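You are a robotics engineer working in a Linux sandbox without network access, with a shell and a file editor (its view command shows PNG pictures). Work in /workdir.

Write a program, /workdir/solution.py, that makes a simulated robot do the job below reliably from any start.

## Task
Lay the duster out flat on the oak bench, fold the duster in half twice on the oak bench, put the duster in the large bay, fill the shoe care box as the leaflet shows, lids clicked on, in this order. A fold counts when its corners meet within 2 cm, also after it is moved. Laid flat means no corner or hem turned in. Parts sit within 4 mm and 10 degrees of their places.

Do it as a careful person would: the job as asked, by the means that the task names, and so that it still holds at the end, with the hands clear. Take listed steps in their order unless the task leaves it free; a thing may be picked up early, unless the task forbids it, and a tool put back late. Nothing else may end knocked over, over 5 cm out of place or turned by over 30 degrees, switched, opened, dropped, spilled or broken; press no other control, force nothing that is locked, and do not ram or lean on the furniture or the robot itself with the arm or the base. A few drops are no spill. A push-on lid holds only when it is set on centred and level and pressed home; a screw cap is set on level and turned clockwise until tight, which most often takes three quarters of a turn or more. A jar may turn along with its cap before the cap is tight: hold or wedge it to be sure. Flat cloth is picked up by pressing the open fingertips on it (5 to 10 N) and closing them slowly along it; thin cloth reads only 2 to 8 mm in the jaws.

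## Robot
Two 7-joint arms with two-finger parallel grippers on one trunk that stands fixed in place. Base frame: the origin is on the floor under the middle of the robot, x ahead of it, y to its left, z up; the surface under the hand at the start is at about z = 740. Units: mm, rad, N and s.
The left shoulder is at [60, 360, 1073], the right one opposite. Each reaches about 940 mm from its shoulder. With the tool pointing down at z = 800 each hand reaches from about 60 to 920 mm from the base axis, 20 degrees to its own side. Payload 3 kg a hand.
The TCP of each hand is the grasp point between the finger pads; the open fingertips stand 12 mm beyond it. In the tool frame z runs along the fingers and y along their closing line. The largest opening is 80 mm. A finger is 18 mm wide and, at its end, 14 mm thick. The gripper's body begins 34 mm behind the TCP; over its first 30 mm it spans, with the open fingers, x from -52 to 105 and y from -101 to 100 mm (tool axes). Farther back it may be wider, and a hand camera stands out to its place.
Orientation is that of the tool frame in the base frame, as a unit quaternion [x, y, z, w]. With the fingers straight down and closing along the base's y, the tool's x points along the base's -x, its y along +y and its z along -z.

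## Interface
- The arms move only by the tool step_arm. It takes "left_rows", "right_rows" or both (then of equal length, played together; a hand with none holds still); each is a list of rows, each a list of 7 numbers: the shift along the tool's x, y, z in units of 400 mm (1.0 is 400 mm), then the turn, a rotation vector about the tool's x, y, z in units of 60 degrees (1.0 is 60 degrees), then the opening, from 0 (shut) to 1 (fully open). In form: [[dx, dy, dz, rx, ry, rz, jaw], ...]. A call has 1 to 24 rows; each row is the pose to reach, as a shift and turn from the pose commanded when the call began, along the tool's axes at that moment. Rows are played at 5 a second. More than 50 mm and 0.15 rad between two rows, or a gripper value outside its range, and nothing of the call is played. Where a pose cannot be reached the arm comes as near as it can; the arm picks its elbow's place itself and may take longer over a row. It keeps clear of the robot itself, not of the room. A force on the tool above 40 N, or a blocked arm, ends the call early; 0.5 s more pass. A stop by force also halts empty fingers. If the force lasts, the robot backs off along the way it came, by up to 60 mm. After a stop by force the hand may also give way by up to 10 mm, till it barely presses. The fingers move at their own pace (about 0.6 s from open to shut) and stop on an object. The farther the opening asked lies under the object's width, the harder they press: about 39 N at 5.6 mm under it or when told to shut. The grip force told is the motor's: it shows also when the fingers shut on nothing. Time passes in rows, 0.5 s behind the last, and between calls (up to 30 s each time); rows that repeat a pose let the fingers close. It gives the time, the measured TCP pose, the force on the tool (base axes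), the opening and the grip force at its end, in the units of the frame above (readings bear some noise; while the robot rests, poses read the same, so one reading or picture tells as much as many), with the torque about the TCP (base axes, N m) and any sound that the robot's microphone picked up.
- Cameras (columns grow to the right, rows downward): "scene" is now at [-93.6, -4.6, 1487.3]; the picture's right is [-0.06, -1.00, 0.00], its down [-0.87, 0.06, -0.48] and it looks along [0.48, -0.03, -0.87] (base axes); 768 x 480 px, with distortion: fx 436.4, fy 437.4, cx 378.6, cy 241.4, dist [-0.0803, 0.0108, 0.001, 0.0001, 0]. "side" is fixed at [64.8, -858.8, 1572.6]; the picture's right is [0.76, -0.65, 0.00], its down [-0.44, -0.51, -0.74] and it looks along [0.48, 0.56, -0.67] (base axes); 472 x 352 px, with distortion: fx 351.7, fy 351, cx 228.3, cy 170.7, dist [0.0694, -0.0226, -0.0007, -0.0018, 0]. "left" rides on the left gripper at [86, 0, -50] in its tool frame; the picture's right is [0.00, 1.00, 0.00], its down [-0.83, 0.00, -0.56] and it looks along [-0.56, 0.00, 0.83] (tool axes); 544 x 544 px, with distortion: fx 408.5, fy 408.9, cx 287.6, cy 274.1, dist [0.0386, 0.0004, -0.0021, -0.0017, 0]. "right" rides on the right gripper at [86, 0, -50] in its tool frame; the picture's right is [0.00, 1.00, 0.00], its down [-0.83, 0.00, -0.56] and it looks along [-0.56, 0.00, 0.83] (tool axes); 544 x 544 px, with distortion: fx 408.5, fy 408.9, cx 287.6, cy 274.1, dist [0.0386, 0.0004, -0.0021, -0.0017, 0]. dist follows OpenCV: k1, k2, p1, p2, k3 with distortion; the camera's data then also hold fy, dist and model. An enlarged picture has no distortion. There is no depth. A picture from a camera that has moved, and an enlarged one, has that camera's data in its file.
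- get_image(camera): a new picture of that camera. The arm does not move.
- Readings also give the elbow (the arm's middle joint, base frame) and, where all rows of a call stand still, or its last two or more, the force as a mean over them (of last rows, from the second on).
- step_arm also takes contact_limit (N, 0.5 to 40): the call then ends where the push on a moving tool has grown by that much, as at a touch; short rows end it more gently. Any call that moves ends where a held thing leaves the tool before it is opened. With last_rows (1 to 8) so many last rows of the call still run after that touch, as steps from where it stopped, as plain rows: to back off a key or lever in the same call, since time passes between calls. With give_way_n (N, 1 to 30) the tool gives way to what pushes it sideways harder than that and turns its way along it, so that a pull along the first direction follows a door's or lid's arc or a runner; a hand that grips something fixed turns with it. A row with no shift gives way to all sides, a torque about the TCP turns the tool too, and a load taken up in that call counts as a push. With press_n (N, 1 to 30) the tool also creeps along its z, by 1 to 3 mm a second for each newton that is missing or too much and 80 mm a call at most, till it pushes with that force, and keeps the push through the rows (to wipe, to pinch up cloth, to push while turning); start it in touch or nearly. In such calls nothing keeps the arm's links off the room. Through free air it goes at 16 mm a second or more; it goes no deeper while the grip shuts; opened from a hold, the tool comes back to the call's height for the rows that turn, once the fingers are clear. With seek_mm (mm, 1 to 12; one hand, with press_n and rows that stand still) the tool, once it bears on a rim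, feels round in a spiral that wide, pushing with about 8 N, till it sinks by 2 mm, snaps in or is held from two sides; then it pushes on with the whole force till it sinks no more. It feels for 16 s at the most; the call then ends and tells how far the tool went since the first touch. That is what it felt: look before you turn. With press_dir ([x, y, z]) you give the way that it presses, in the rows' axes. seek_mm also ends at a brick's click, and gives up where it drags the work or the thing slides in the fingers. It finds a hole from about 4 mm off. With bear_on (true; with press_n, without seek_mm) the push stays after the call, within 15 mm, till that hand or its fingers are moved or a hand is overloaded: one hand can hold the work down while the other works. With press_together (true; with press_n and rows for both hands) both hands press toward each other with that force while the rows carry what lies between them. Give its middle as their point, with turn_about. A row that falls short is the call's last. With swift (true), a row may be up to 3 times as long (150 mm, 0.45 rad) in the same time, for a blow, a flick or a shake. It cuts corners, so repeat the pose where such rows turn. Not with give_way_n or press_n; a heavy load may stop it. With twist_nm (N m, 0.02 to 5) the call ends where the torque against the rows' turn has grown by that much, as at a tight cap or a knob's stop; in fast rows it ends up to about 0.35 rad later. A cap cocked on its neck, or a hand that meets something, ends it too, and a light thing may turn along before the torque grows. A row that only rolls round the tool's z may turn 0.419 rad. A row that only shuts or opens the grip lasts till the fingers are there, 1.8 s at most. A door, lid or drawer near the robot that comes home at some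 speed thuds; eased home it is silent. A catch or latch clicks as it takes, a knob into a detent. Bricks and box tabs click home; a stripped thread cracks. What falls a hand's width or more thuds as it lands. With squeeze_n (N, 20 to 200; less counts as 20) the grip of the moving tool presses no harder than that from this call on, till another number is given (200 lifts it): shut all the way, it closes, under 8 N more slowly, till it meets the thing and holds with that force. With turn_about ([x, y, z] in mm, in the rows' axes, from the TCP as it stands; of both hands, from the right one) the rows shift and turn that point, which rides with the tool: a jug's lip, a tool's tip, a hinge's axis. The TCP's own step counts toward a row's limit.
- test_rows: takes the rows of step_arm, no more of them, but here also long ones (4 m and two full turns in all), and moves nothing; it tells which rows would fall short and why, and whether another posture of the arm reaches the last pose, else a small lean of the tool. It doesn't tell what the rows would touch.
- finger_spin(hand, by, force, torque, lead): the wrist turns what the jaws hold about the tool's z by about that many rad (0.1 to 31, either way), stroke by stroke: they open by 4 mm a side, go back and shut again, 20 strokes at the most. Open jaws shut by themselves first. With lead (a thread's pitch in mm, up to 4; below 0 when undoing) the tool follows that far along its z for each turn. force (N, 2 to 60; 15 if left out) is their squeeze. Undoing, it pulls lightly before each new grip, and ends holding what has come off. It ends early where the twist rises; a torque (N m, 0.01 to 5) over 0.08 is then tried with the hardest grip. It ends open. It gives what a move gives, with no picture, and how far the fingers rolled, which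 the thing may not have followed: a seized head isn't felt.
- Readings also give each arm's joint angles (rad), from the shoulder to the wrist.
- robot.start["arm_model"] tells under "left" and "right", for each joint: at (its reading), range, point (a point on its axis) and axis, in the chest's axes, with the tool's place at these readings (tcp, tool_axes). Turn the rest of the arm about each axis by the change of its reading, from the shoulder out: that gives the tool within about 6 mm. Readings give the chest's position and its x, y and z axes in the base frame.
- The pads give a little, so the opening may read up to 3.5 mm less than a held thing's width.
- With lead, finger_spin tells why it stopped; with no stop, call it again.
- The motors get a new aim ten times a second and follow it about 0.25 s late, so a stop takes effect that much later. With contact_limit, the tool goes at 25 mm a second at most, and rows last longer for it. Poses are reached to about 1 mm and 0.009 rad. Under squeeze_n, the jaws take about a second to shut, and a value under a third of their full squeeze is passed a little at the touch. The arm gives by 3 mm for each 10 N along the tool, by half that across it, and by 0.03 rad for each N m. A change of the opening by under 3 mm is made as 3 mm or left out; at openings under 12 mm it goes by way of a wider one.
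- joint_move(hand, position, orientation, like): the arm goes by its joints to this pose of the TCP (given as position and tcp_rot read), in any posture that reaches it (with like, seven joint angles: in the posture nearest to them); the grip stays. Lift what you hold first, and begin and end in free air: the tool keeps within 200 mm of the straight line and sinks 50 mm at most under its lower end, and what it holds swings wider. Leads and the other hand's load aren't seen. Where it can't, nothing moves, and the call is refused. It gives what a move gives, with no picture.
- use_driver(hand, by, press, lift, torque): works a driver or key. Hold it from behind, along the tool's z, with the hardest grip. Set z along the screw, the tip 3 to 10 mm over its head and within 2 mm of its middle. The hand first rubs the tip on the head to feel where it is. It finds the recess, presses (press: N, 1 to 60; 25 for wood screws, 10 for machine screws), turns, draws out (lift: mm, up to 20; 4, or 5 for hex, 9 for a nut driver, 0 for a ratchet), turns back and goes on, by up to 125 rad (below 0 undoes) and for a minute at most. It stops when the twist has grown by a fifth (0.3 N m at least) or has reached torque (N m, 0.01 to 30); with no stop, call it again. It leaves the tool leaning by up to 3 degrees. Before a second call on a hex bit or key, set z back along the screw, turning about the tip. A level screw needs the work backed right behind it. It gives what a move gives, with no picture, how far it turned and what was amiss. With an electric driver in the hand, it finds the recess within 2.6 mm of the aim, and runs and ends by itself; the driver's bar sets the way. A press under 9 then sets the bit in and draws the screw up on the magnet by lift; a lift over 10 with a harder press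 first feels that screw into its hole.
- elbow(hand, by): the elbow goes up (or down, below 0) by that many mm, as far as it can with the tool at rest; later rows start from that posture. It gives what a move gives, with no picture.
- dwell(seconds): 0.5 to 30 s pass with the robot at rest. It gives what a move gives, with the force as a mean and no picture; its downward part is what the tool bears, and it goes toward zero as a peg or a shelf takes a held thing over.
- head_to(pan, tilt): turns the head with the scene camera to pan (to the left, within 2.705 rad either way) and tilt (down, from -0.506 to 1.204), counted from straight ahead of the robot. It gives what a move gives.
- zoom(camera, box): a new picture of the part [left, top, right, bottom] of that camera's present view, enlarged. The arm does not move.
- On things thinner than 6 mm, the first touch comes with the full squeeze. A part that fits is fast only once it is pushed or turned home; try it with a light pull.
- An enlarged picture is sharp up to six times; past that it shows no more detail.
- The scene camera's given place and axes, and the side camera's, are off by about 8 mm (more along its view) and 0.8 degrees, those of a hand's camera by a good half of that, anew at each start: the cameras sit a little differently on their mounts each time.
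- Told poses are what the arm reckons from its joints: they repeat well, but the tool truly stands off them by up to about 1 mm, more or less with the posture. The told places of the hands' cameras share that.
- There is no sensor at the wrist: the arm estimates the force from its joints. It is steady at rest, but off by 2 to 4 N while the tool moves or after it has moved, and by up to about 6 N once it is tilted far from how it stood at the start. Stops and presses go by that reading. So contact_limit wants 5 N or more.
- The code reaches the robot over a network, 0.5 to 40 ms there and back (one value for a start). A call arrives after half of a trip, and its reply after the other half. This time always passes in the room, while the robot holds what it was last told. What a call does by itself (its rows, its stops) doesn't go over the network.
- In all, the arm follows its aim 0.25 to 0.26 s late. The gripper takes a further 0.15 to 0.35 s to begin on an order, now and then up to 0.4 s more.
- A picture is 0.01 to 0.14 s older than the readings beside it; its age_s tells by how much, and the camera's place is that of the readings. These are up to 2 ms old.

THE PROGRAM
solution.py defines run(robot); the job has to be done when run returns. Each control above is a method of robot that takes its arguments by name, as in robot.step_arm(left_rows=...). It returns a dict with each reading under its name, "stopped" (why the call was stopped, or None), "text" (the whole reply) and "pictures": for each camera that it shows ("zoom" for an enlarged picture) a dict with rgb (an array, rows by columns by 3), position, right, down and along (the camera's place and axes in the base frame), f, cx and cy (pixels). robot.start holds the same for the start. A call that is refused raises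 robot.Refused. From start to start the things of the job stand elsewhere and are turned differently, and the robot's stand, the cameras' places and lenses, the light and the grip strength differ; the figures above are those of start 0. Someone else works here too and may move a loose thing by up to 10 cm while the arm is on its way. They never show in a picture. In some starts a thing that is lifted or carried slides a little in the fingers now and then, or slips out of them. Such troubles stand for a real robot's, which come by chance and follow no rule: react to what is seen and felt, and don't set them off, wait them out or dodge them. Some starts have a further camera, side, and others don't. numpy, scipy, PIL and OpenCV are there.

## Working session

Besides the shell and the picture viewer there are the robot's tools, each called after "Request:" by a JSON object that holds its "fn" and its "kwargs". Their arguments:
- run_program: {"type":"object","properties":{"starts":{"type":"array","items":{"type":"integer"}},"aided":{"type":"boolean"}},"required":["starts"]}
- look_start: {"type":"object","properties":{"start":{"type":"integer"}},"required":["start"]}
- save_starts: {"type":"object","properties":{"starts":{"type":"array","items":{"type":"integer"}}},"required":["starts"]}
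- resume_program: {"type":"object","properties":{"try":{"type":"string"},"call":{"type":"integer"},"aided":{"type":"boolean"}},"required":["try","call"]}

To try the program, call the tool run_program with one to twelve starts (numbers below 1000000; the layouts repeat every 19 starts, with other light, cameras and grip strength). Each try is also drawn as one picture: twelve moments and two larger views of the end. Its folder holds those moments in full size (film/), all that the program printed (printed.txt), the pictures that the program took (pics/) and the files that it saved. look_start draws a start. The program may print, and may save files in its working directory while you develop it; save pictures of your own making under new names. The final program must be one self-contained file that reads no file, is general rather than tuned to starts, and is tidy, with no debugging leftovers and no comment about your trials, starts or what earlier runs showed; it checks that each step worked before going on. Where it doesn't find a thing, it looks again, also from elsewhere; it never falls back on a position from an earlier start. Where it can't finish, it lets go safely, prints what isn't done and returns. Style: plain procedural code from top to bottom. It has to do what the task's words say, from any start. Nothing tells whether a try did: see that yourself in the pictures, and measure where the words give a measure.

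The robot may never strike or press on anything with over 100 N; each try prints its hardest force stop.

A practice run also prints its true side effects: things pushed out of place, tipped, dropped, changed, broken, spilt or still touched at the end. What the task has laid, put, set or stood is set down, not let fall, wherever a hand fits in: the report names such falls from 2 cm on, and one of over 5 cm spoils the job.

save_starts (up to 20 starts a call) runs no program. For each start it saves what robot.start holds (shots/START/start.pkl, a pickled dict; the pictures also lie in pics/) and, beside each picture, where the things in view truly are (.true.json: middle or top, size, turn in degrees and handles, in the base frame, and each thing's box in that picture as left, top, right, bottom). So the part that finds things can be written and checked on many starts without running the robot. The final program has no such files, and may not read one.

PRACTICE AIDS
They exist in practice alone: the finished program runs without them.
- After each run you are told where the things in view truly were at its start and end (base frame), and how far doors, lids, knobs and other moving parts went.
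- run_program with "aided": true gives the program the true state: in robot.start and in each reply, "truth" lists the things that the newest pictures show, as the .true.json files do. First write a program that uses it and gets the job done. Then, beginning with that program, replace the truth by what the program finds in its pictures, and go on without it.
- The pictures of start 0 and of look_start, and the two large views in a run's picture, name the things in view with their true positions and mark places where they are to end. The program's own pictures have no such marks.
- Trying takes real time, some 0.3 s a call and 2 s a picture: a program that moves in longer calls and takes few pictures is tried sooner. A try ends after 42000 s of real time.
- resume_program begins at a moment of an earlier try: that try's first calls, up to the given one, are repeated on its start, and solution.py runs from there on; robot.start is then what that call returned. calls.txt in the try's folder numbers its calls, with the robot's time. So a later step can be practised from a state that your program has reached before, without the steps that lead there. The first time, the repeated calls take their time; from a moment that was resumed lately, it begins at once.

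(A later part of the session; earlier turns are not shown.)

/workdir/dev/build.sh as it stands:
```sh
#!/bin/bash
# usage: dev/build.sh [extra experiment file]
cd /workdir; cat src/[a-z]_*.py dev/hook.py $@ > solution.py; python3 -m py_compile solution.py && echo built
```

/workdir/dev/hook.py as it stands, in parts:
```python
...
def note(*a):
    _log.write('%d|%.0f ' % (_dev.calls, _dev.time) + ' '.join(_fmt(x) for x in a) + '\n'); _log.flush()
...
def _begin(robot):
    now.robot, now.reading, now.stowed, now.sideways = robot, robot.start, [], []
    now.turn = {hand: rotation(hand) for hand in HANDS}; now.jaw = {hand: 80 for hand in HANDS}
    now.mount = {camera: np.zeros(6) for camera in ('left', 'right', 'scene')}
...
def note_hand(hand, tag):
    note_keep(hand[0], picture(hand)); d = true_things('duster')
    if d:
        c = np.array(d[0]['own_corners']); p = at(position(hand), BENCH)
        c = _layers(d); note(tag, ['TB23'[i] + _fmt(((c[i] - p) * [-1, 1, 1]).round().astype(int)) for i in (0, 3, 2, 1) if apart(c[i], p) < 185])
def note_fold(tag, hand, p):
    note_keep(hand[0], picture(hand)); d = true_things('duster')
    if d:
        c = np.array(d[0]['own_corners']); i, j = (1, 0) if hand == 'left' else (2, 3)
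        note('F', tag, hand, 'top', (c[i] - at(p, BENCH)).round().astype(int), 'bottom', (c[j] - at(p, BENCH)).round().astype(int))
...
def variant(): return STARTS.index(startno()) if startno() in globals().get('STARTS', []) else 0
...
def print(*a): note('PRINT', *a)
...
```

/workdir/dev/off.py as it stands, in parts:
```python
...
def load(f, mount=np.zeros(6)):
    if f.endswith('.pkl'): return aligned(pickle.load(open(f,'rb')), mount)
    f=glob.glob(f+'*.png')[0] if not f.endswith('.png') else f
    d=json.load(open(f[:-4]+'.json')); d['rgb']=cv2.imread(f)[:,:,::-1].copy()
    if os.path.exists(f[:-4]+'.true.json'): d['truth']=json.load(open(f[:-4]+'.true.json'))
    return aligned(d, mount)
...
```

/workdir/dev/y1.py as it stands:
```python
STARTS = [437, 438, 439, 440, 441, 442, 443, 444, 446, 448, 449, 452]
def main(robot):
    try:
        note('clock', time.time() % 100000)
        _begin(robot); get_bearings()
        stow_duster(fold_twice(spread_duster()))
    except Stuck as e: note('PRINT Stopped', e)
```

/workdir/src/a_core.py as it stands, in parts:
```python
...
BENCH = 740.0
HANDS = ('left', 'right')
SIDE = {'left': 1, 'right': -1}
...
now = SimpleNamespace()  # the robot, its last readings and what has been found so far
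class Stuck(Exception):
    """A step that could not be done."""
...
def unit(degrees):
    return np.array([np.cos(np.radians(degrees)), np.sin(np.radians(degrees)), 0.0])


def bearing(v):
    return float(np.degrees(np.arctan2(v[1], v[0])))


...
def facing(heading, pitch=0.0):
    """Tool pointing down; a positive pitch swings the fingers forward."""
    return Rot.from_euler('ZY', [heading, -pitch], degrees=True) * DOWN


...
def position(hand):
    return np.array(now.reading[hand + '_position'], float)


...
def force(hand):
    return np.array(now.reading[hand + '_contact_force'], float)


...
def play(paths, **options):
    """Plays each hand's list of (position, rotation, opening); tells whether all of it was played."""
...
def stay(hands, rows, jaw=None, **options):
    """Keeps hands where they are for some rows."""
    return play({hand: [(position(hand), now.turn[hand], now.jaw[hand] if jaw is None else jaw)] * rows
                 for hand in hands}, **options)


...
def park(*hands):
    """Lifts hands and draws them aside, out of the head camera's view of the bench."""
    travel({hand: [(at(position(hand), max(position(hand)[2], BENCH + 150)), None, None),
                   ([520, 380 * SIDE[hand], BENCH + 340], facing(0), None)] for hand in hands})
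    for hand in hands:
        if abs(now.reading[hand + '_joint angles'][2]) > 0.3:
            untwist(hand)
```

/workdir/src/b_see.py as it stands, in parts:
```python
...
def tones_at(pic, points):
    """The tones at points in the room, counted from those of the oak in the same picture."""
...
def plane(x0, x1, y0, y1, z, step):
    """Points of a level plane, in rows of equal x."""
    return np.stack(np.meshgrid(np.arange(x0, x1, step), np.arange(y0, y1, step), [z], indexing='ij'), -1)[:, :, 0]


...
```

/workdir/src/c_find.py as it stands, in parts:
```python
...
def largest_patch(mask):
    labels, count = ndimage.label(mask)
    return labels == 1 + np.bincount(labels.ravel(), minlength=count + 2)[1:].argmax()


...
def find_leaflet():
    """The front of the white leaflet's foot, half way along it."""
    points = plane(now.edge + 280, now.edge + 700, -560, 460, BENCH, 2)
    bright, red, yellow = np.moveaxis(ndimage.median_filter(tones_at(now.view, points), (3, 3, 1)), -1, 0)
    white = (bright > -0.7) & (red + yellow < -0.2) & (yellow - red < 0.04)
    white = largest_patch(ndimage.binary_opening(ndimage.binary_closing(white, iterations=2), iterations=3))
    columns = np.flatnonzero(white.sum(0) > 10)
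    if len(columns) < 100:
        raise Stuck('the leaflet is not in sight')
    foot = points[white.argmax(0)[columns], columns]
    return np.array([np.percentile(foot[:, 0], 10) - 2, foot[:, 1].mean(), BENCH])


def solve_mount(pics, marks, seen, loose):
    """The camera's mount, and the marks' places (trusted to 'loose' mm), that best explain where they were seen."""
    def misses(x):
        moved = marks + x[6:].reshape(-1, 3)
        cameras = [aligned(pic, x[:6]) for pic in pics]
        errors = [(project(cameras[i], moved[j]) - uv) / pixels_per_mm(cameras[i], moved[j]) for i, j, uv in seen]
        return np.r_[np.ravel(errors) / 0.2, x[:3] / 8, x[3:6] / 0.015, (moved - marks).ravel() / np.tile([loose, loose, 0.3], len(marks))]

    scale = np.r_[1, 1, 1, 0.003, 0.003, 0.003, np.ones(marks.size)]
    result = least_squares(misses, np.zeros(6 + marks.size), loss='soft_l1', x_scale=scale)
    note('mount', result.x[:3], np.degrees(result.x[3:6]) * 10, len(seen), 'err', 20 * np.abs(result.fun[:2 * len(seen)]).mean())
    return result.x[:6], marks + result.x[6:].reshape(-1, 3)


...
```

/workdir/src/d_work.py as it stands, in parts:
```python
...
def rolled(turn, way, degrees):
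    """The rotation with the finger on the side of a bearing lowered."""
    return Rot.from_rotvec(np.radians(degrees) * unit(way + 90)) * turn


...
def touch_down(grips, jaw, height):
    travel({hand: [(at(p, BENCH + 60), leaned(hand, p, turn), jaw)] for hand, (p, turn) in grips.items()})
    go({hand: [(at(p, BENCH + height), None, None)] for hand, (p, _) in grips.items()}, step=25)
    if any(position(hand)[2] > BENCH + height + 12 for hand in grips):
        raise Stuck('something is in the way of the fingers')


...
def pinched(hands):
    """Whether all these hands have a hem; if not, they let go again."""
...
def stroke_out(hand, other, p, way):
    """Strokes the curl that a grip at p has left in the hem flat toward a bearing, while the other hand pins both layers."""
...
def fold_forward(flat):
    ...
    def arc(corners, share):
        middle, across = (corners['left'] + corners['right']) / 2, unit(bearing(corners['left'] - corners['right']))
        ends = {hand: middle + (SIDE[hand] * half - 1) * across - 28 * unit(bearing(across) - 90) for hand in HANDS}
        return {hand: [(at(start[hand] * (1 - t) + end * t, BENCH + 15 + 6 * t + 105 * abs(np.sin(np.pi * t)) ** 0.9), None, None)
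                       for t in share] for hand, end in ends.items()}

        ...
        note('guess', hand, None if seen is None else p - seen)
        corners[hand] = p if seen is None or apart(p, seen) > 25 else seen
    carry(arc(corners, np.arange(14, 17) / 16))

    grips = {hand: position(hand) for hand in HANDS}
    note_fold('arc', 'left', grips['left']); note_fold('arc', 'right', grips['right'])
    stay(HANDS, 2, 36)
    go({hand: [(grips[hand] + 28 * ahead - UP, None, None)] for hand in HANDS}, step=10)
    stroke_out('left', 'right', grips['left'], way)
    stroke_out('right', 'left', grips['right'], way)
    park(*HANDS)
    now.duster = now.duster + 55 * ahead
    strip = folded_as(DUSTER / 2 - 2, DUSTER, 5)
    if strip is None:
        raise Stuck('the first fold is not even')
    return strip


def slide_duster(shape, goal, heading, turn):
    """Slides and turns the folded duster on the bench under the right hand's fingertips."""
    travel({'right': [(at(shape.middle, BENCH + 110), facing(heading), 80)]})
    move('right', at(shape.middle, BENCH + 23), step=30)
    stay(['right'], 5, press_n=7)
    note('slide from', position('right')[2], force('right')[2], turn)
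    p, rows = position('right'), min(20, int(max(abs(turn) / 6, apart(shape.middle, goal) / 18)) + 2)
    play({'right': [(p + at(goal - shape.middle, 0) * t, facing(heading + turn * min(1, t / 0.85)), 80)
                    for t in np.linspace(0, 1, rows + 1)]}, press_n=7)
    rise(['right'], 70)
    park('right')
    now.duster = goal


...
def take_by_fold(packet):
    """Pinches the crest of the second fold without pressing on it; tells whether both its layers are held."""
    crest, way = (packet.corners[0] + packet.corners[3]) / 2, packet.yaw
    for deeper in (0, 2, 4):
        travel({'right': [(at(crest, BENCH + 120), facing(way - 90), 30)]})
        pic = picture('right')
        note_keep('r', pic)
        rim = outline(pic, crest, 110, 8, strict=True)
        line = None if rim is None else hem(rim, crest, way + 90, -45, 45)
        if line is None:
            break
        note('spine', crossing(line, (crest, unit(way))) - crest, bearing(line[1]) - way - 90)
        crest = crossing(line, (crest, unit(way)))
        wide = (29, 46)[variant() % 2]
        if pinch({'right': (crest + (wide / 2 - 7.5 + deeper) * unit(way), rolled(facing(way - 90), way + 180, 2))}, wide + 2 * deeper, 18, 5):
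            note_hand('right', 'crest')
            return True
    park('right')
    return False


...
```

View /workdir/tmp/m.png

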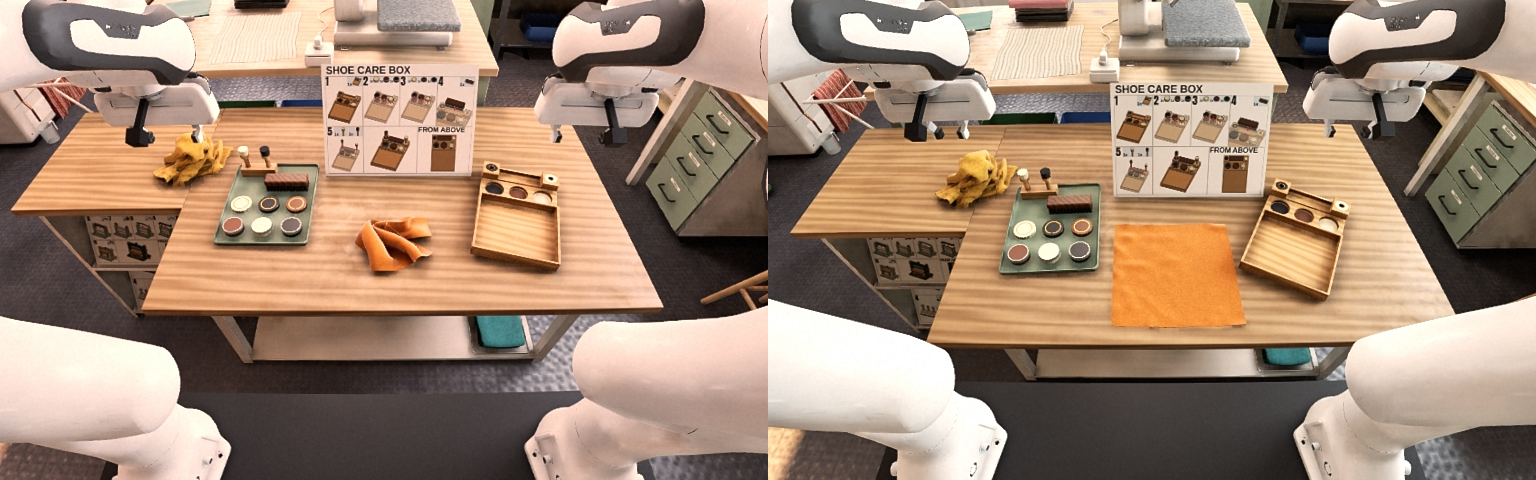

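```bash
cd /workdir; cat > tmp/lf.py <<'E'
exec(open('dev/off.py').read())
B={0:(645,-62),1:(745,-162),2:(745,38),3:(745,-62),4:(695,-12),5:(695,38),6:(645,-12),7:(645,-62),8:(645,-62),14:(645,-62),16:(645,-62),9:(695,38),10:(695,38),18:(695,38),11:(645,-112),12:(645,-162),13:(695,-62),15:(795,-12),17:(695,-12)}
def feet():
    points = plane(now.edge + 280, now.edge + 700, -560, 460, BENCH, 2)
    bright, red, yellow = np.moveaxis(ndimage.median_filter(tones_at(now.view, points), (3, 3, 1)), -1, 0)
    out=[]
    for least in (0.25,0.2,0.16,0.13,0.1,0.07):
        white = (bright > -0.7) & (red + yellow < -least) & (yellow - red < 0.04)
        white = largest_patch(ndimage.binary_opening(ndimage.binary_closing(white, iterations=2), iterations=3))
        columns = np.flatnonzero(white.sum(0) > 10)
        if len(columns)<5: out.append((0,0,0,0)); continue
        foot = points[white.argmax(0)[columns], columns]
        x=np.percentile(foot[:, 0], 10)
        out.append((len(columns), x-2, foot[:, 1].mean(), (foot[:,0]<x+15).sum()))
    return np.array(out)
seen=set(); R=[]
for f in sorted(glob.glob('runs/0[456]*/pics/003_scene.png')):
    s=int(re.search(r'start(\d+)',f).group(1))
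    if s in seen: continue
    seen.add(s); p=load(f); now.view=p; bx,by=B[s%19]; now.edge=bx-395
    o=feet()-[0,bx+34,by,0]; R.append((s,o))
pickle.dump(R,open('tmp/lf.pkl','wb'))
A=np.array([o for _,o in R])
for k in range(6):
    good=(abs(A[:,k,1]-np.median(A[:,k,1]))<30)&(abs(A[:,k,2])<35)
    print(k, good.mean(), np.percentile(A[good,k],[0,5,50,95,100],axis=0).round().T.tolist())
for s,o in R:
    if not (abs(o[1,1])<30 and abs(o[1,2])<35 and o[1,0]>180): print(s,o.round().astype(int).tolist())
E
python3 tmp/lf.py
```

```text
0 0.7963800904977375 [[223.0, 242.0, 249.0, 253.0, 257.0], [-21.0, -17.0, 6.0, 29.0, 35.0], [-34.0, -29.0, -3.0, 21.0, 31.0], [107.0, 176.0, 212.0, 217.0, 221.0]]
1 0.8144796380090498 [[233.0, 244.0, 250.0, 255.0, 258.0], [-23.0, -17.0, 4.0, 27.0, 33.0], [-34.0, -29.0, -3.0, 22.0, 31.0], [125.0, 203.0, 213.0, 218.0, 223.0]]
2 0.8099547511312217 [[242.0, 246.0, 251.0, 256.0, 260.0], [-21.0, -17.0, 3.0, 25.0, 31.0], [-34.0, -28.0, -3.0, 21.0, 32.0], [168.0, 207.0, 213.0, 218.0, 223.0]]
3 0.8280542986425339 [[240.0, 246.0, 252.0, 256.0, 260.0], [-25.0, -21.0, 3.0, 25.0, 31.0], [-34.0, -29.0, -3.0, 22.0, 32.0], [172.0, 209.0, 214.0, 218.0, 224.0]]
4 0.8280542986425339 [[244.0, 247.0, 252.0, 257.0, 262.0], [-25.0, -21.0, 3.0, 25.0, 31.0], [-34.0, -29.0, -3.0, 22.0, 33.0], [203.0, 209.0, 214.0, 219.0, 225.0]]
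5 0.8190045248868778 [[244.0, 248.0, 253.0, 258.0, 264.0], [-25.0, -21.0, 1.0, 23.0, 31.0], [-34.0, -28.0, -3.0, 22.0, 32.0], [205.0, 209.0, 215.0, 223.0, 230.0]]
107 [[249, 7, -38, 209], [251, 7, -38, 212], [251, 7, -38, 212], [253, 5, -38, 211], [253, 5, -38, 213], [253, 5, -38, 214]]
96 [[244, 23, -39, 209], [245, 21, -40, 211], [247, 21, -40, 212], [247, 19, -40, 212], [248, 19, -39, 212], [249, 19, -40, 214]]
115 [[240, 35, -41, 208], [244, 35, -41, 212], [245, 33, -42, 212], [246, 33, -41, 214], [246, 31, -41, 214], [247, 31, -42, 215]]
125 [[251, 17, -38, 212], [253, 17, -38, 216], [253, 15, -38, 216], [254, 15, -37, 217], [255, 13, -38, 217], [256, 13, -37, 218]]
126 [[244, 19, -57, 88], [251, 11, -52, 194], [253, 9, -52, 209], [254, 9, -51, 213], [254, 9, -51, 214], [256, 7, -51, 213]]
134 [[251, -3, -52, 210], [252, -5, -53, 210], [253, -5, -52, 213], [253, -7, -52, 211], [254, -7, -53, 212], [255, -7, -52, 213]]
135 [[223, 39, 32, 193], [227, 37, 29, 196], [253, 37, 14, 220], [253, 35, 14, 220], [254, 35, 15, 220], [255, 33, 14, 220]]
145 [[249, 11, -36, 208], [251, 9, -36, 205], [251, 9, -36, 210], [253, 9, -36, 210], [253, 9, -36, 210], [253, 9, -36, 211]]
153 [[252, 27, -61, 153], [253, 25, -60, 145], [254, 25, -61, 159], [255, 25, -60, 162], [255, 25, -60, 168], [257, 23, -60, 160]]
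158 [[252, -29, 5, 200], [254, -31, 5, 210], [255, -31, 4, 210], [256, -33, 5, 210], [256, -33, 5, 210], [257, -33, 4, 212]]
164 [[250, 21, -45, 207], [251, 21, -44, 214], [253, 19, -44, 214], [253, 19, -44, 215], [255, 17, -44, 215], [255, 17, -44, 216]]
183 [[246, 21, -51, 142], [249, 17, -50, 210], [251, 15, -50, 211], [251, 15, -50, 213], [252, 15, -49, 213], [254, 13, -49, 214]]
191 [[250, -25, -43, 165], [251, -27, -44, 174], [252, -27, -43, 185], [253, -29, -44, 174], [254, -29, -43, 183], [255, -31, -44, 168]]
202 [[253, 21, -38, 216], [254, 19, -37, 217], [255, 19, -36, 218], [255, 19, -36, 218], [257, 17, -36, 218], [257, 17, -36, 219]]
210 [[41, 61, -218, 15], [160, 53, 45, 115], [223, 51, -17, 193], [231, 49, -18, 200], [245, 47, -24, 215], [246, 47, -23, 216]]
221 [[251, -9, -56, 202], [253, -11, -56, 209], [253, -11, -56, 210], [254, -12, -55, 211], [255, -13, -56, 211], [255, -13, -56, 212]]
243 [[244, 35, -33, 204], [246, 33, -33, 208], [248, 31, -33, 212], [249, 31, -32, 214], [249, 29, -32, 215], [250, 29, -33, 215]]
247 [[253, 1, -50, 214], [254, 1, -51, 214], [255, -1, -50, 215], [255, -1, -50, 215], [255, -1, -50, 215], [257, -3, -50, 216]]
254 [[246, 41, -25, 215], [248, 39, -25, 217], [250, 37, -25, 217], [250, 37, -25, 218], [251, 37, -24, 218], [252, 35, -25, 219]]
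258 [[251, 25, -44, 215], [253, 23, -44, 216], [253, 23, -44, 216], [255, 21, -44, 217], [255, 21, -44, 218], [255, 21, -44, 218]]
267 [[247, 7, -42, 206], [249, 5, -42, 211], [251, 5, -42, 213], [251, 3, -42, 214], [253, 3, -42, 214], [253, 3, -42, 215]]
273 [[247, 33, 22, 214], [247, 31, 22, 214], [249, 31, 22, 215], [249, 29, 22, 214], [249, 29, 22, 215], [249, 29, 22, 227]]
278 [[249, -13, -54, 151], [251, -15, -54, 147], [251, -15, -54, 155], [251, -15, -54, 158], [253, -15, -54, 167], [253, -15, -54, 173]]
286 [[246, 17, -47, 206], [247, 17, -46, 213], [249, 15, -46, 213], [249, 13, -46, 213], [251, 13, -46, 214], [251, 13, -46, 215]]
297 [[247, 17, -44, 206], [248, 15, -43, 209], [250, 15, -43, 210], [251, 13, -42, 210], [255, 13, -40, 212], [299, -147, 4, 82]]
316 [[252, 17, -51, 151], [253, 17, -50, 185], [253, 15, -50, 179], [255, 15, -50, 185], [255, 15, -50, 190], [255, 13, -50, 180]]
324 [[245, 19, -36, 210], [246, 17, -35, 212], [248, 15, -35, 212], [248, 15, -35, 214], [249, 15, -34, 214], [250, 13, -35, 215]]
335 [[255, -15, -40, 185], [256, -17, -39, 184], [257, -17, -40, 189], [258, -17, -39, 198], [259, -17, -40, 202], [259, -19, -40, 189]]
343 [[130, 29, -142, 59], [247, 21, -42, 164], [248, 19, -41, 173], [249, 19, -42, 183], [250, 17, -41, 177], [250, 17, -41, 181]]
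354 [[249, 15, -72, 194], [251, 13, -72, 210], [253, 11, -72, 207], [253, 11, -72, 211], [254, 11, -71, 213], [255, 9, -72, 213]]
370 [[219, 53, 29, 190], [221, 51, 27, 192], [243, 51, 13, 214], [252, 49, 9, 223], [254, 49, 9, 223], [254, 49, 9, 223]]
373 [[250, 3, -55, 209], [252, 1, -55, 209], [252, -1, -55, 186], [253, -1, -56, 207], [254, -1, -55, 212], [254, -1, -55, 212]]
381 [[0, -779, 162, 0], [45, 46, -220, 16], [135, 33, -130, 79], [240, 29, -27, 172], [247, 29, -26, 210], [248, 27, -25, 211]]
389 [[247, 33, 20, 216], [249, 31, 20, 216], [250, 31, 21, 218], [251, 29, 20, 218], [252, 29, 21, 220], [253, 29, 22, 230]]
391 [[248, 39, -5, 215], [248, 37, -5, 215], [250, 37, -5, 217], [250, 37, -5, 217], [251, 35, -4, 217], [252, 35, -5, 217]]
392 [[248, -7, -51, 204], [250, -9, -51, 205], [251, -9, -50, 206], [251, -9, -50, 207], [252, -11, -51, 207], [253, -11, -50, 208]]
411 [[251, -13, -42, 200], [253, -15, -42, 193], [253, -15, -42, 203], [255, -17, -42, 187], [255, -17, -42, 193], [257, -17, -42, 205]]
419 [[247, 9, -46, 197], [248, 7, -45, 209], [250, 7, -45, 211], [250, 5, -45, 210], [251, 5, -44, 212], [252, 5, -45, 213]]
438 [[245, 25, -42, 197], [246, 21, -41, 210], [248, 21, -41, 212], [248, 21, -41, 213], [249, 19, -40, 212], [250, 19, -41, 213]]
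440 [[7, 172, 144, 7], [28, 155, 141, 28], [243, -21, -6, 168], [245, -21, -6, 206], [247, -23, -6, 207], [247, -23, -6, 207]]
446 [[246, 33, 11, 214], [247, 33, 12, 214], [247, 31, 12, 214], [247, 31, 12, 216], [248, 31, 11, 217], [249, 31, 12, 224]]
449 [[247, 17, -46, 209], [248, 17, -45, 210], [249, 17, -46, 212], [250, 15, -45, 211], [250, 15, -45, 212], [252, 15, -45, 212]]
```

```bash
cd /workdir; python3 - <<'E'
import re
f='src/c_find.py'; s=open(f).read()
old=s[s.index("    white = (bright > -0.7) & (red + yellow < -0.2)"):s.index("def solve_mount")]
new='''    for least in (0.12, 0.08, 0.2):
        white = (bright > -0.7) & (red + yellow < -least) & (yellow - red < 0.04)
        white = largest_patch(ndimage.binary_opening(ndimage.binary_closing(white, iterations=2), iterations=3))
        columns = np.flatnonzero(white.sum(0) > 10)
        if 160 < len(columns) < 280:
            foot = points[white.argmax(0)[columns], columns]
            return np.array([np.percentile(foot[:, 0], 10) - 1, foot[:, 1].mean(), BENCH])
    if now.leaflet is None:
        raise Stuck('the leaflet is not in sight')
    return now.leaflet


'''
s=s.replace(old,new); open(f,'w').write(s)
f='src/f_run.py'; s=open(f).read()
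s=s.replace("now.robot, now.reading, now.stowed, now.sideways = robot, robot.start, [], []","now.robot, now.reading, now.leaflet, now.stowed, now.sideways = robot, robot.start, None, [], []"); open(f,'w').write(s)
f='dev/hook.py'; s=open(f).read()
s=s.replace("now.robot, now.reading, now.stowed, now.sideways = robot, robot.start, [], []","now.robot, now.reading, now.leaflet, now.stowed, now.sideways = robot, robot.start, None, [], []"); open(f,'w').write(s)

f='src/d_work.py'; s=open(f).read()
s=s.replace("ends = {hand: middle + (SIDE[hand] * half - 1) * across - 28 * unit(bearing(across) - 90) for hand in HANDS}",
"short = {'left': 29, 'right': (29, 26)[variant() % 2]}\n        ends = {hand: middle + (SIDE[hand] * half + 1) * across - short[hand] * unit(bearing(across) - 90) for hand in HANDS}")
s=s.replace("""    stroke_out('left', 'right', grips['left'], way)
    stroke_out('right', 'left', grips['right'], way)
""","""    note_fold('open', 'left', grips['left']); note_fold('open', 'right', grips['right'])
    stroke_out('left', 'right', grips['left'], way)
    note_fold('wiped', 'left', grips['left'])
    stroke_out('right', 'left', grips['right'], way)
    note_fold('wiped', 'right', grips['right'])
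""")
old=s[s.index("        wide = (29, 46)[variant() % 2]"):s.index("    park('right')\n    return False")]
new='''        inner = (19, 24)[variant() // 2 % 2] + deeper
        turn, steps = rolled(facing(way - 90), way + 180, 4), np.linspace(inner + 8, 13, 4)
        touch_down({'right': (crest + (inner - steps[0] / 2) * unit(way), turn)}, steps[0], 17)
        p = position('right')
        note('on crest', p[2], force('right')[2])
        rows = [(p + (steps[0] - shift) / 2 * unit(way), now.turn['right'], jaw)
                for shift, jaw in zip(np.repeat(steps, 2)[1:], np.repeat(steps, 2)[2:])]
        play({'right': rows + [(p + (steps[0] - 6) / 2 * unit(way), now.turn['right'], 13)]}, squeeze_n=60)
        stay(['right'], 2, 0, squeeze_n=60)
        if pinched(['right']):
            note_hand('right', 'crest')
            return True
'''
s=s.replace(old,new); open(f,'w').write(s)
E
sed -i 's/^STARTS = .*/STARTS = [456, 457, 458, 459, 460, 461, 462, 463, 465, 467, 468, 471]/' dev/y1.py
python3 -c "
import numpy as np
steps=np.linspace(27,13,4); print(list(zip((steps[0]-np.repeat(steps,2)[1:])/2, np.repeat(steps,2)[2:])))"
sed -n '/^def take_by_fold/,/^def stow/p' src/d_work.py; grep -n "creep" -A12 dev/xc.py | head -40
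```

```text
[(np.float64(0.0), np.float64(22.333333333333332)), (np.float64(2.333333333333334), np.float64(22.333333333333332)), (np.float64(2.333333333333334), np.float64(17.666666666666664)), (np.float64(4.666666666666668), np.float64(17.666666666666664)), (np.float64(4.666666666666668), np.float64(13.0)), (np.float64(7.0), np.float64(13.0))]
def take_by_fold(packet):
    """Pinches the crest of the second fold without pressing on it; tells whether both its layers are held."""
    crest, way = (packet.corners[0] + packet.corners[3]) / 2, packet.yaw
    for deeper in (0, 2, 4):
        travel({'right': [(at(crest, BENCH + 120), facing(way - 90), 30)]})
        pic = picture('right')
        note_keep('r', pic)
        rim = outline(pic, crest, 110, 8, strict=True)
        line = None if rim is None else hem(rim, crest, way + 90, -45, 45)
        if line is None:
            break
        note('spine', crossing(line, (crest, unit(way))) - crest, bearing(line[1]) - way - 90)
        crest = crossing(line, (crest, unit(way)))
        inner = (19, 24)[variant() // 2 % 2] + deeper
        turn, steps = rolled(facing(way - 90), way + 180, 4), np.linspace(inner + 8, 13, 4)
        touch_down({'right': (crest + (inner - steps[0] / 2) * unit(way), turn)}, steps[0], 17)
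        p = position('right')
        note('on crest', p[2], force('right')[2])
        rows = [(p + (steps[0] - shift) / 2 * unit(way), now.turn['right'], jaw)
                for shift, jaw in zip(np.repeat(steps, 2)[1:], np.repeat(steps, 2)[2:])]
        play({'right': rows + [(p + (steps[0] - 6) / 2 * unit(way), now.turn['right'], 13)]}, squeeze_n=60)
        stay(['right'], 2, 0, squeeze_n=60)
        if pinched(['right']):
            note_hand('right', 'crest')
            return True
    park('right')
    return False


def stow_duster(packet):
```

```bash
cd /workdir; dev/build.sh dev/y1.py; N=8 P=0.0 timeout 500 python3 dev/stub.py 049_start133 456 2>&1 | tail -8
```

```text
built
104|135 OPEN 0.27 [[504,-127,757],[449,-74,741],[364,-21,741],[402,-136,746]] [[147,149,147,149],3,84]
106|137 spine [0.00,0.00,0.00] 0.00
108|139 on crest 757.0 0.00
110|141 pinched [[right,[505.0,-243.6,757.0],2.5]]
112|142 crest [T[56,170,1],3[1,117,17],2[103,108,6]]
114|144 place 118 score 0.36 moved [-0.50,0.06,0.00,-0.12] true-est [0.07,1.4]
122|152 END real 19.8
```

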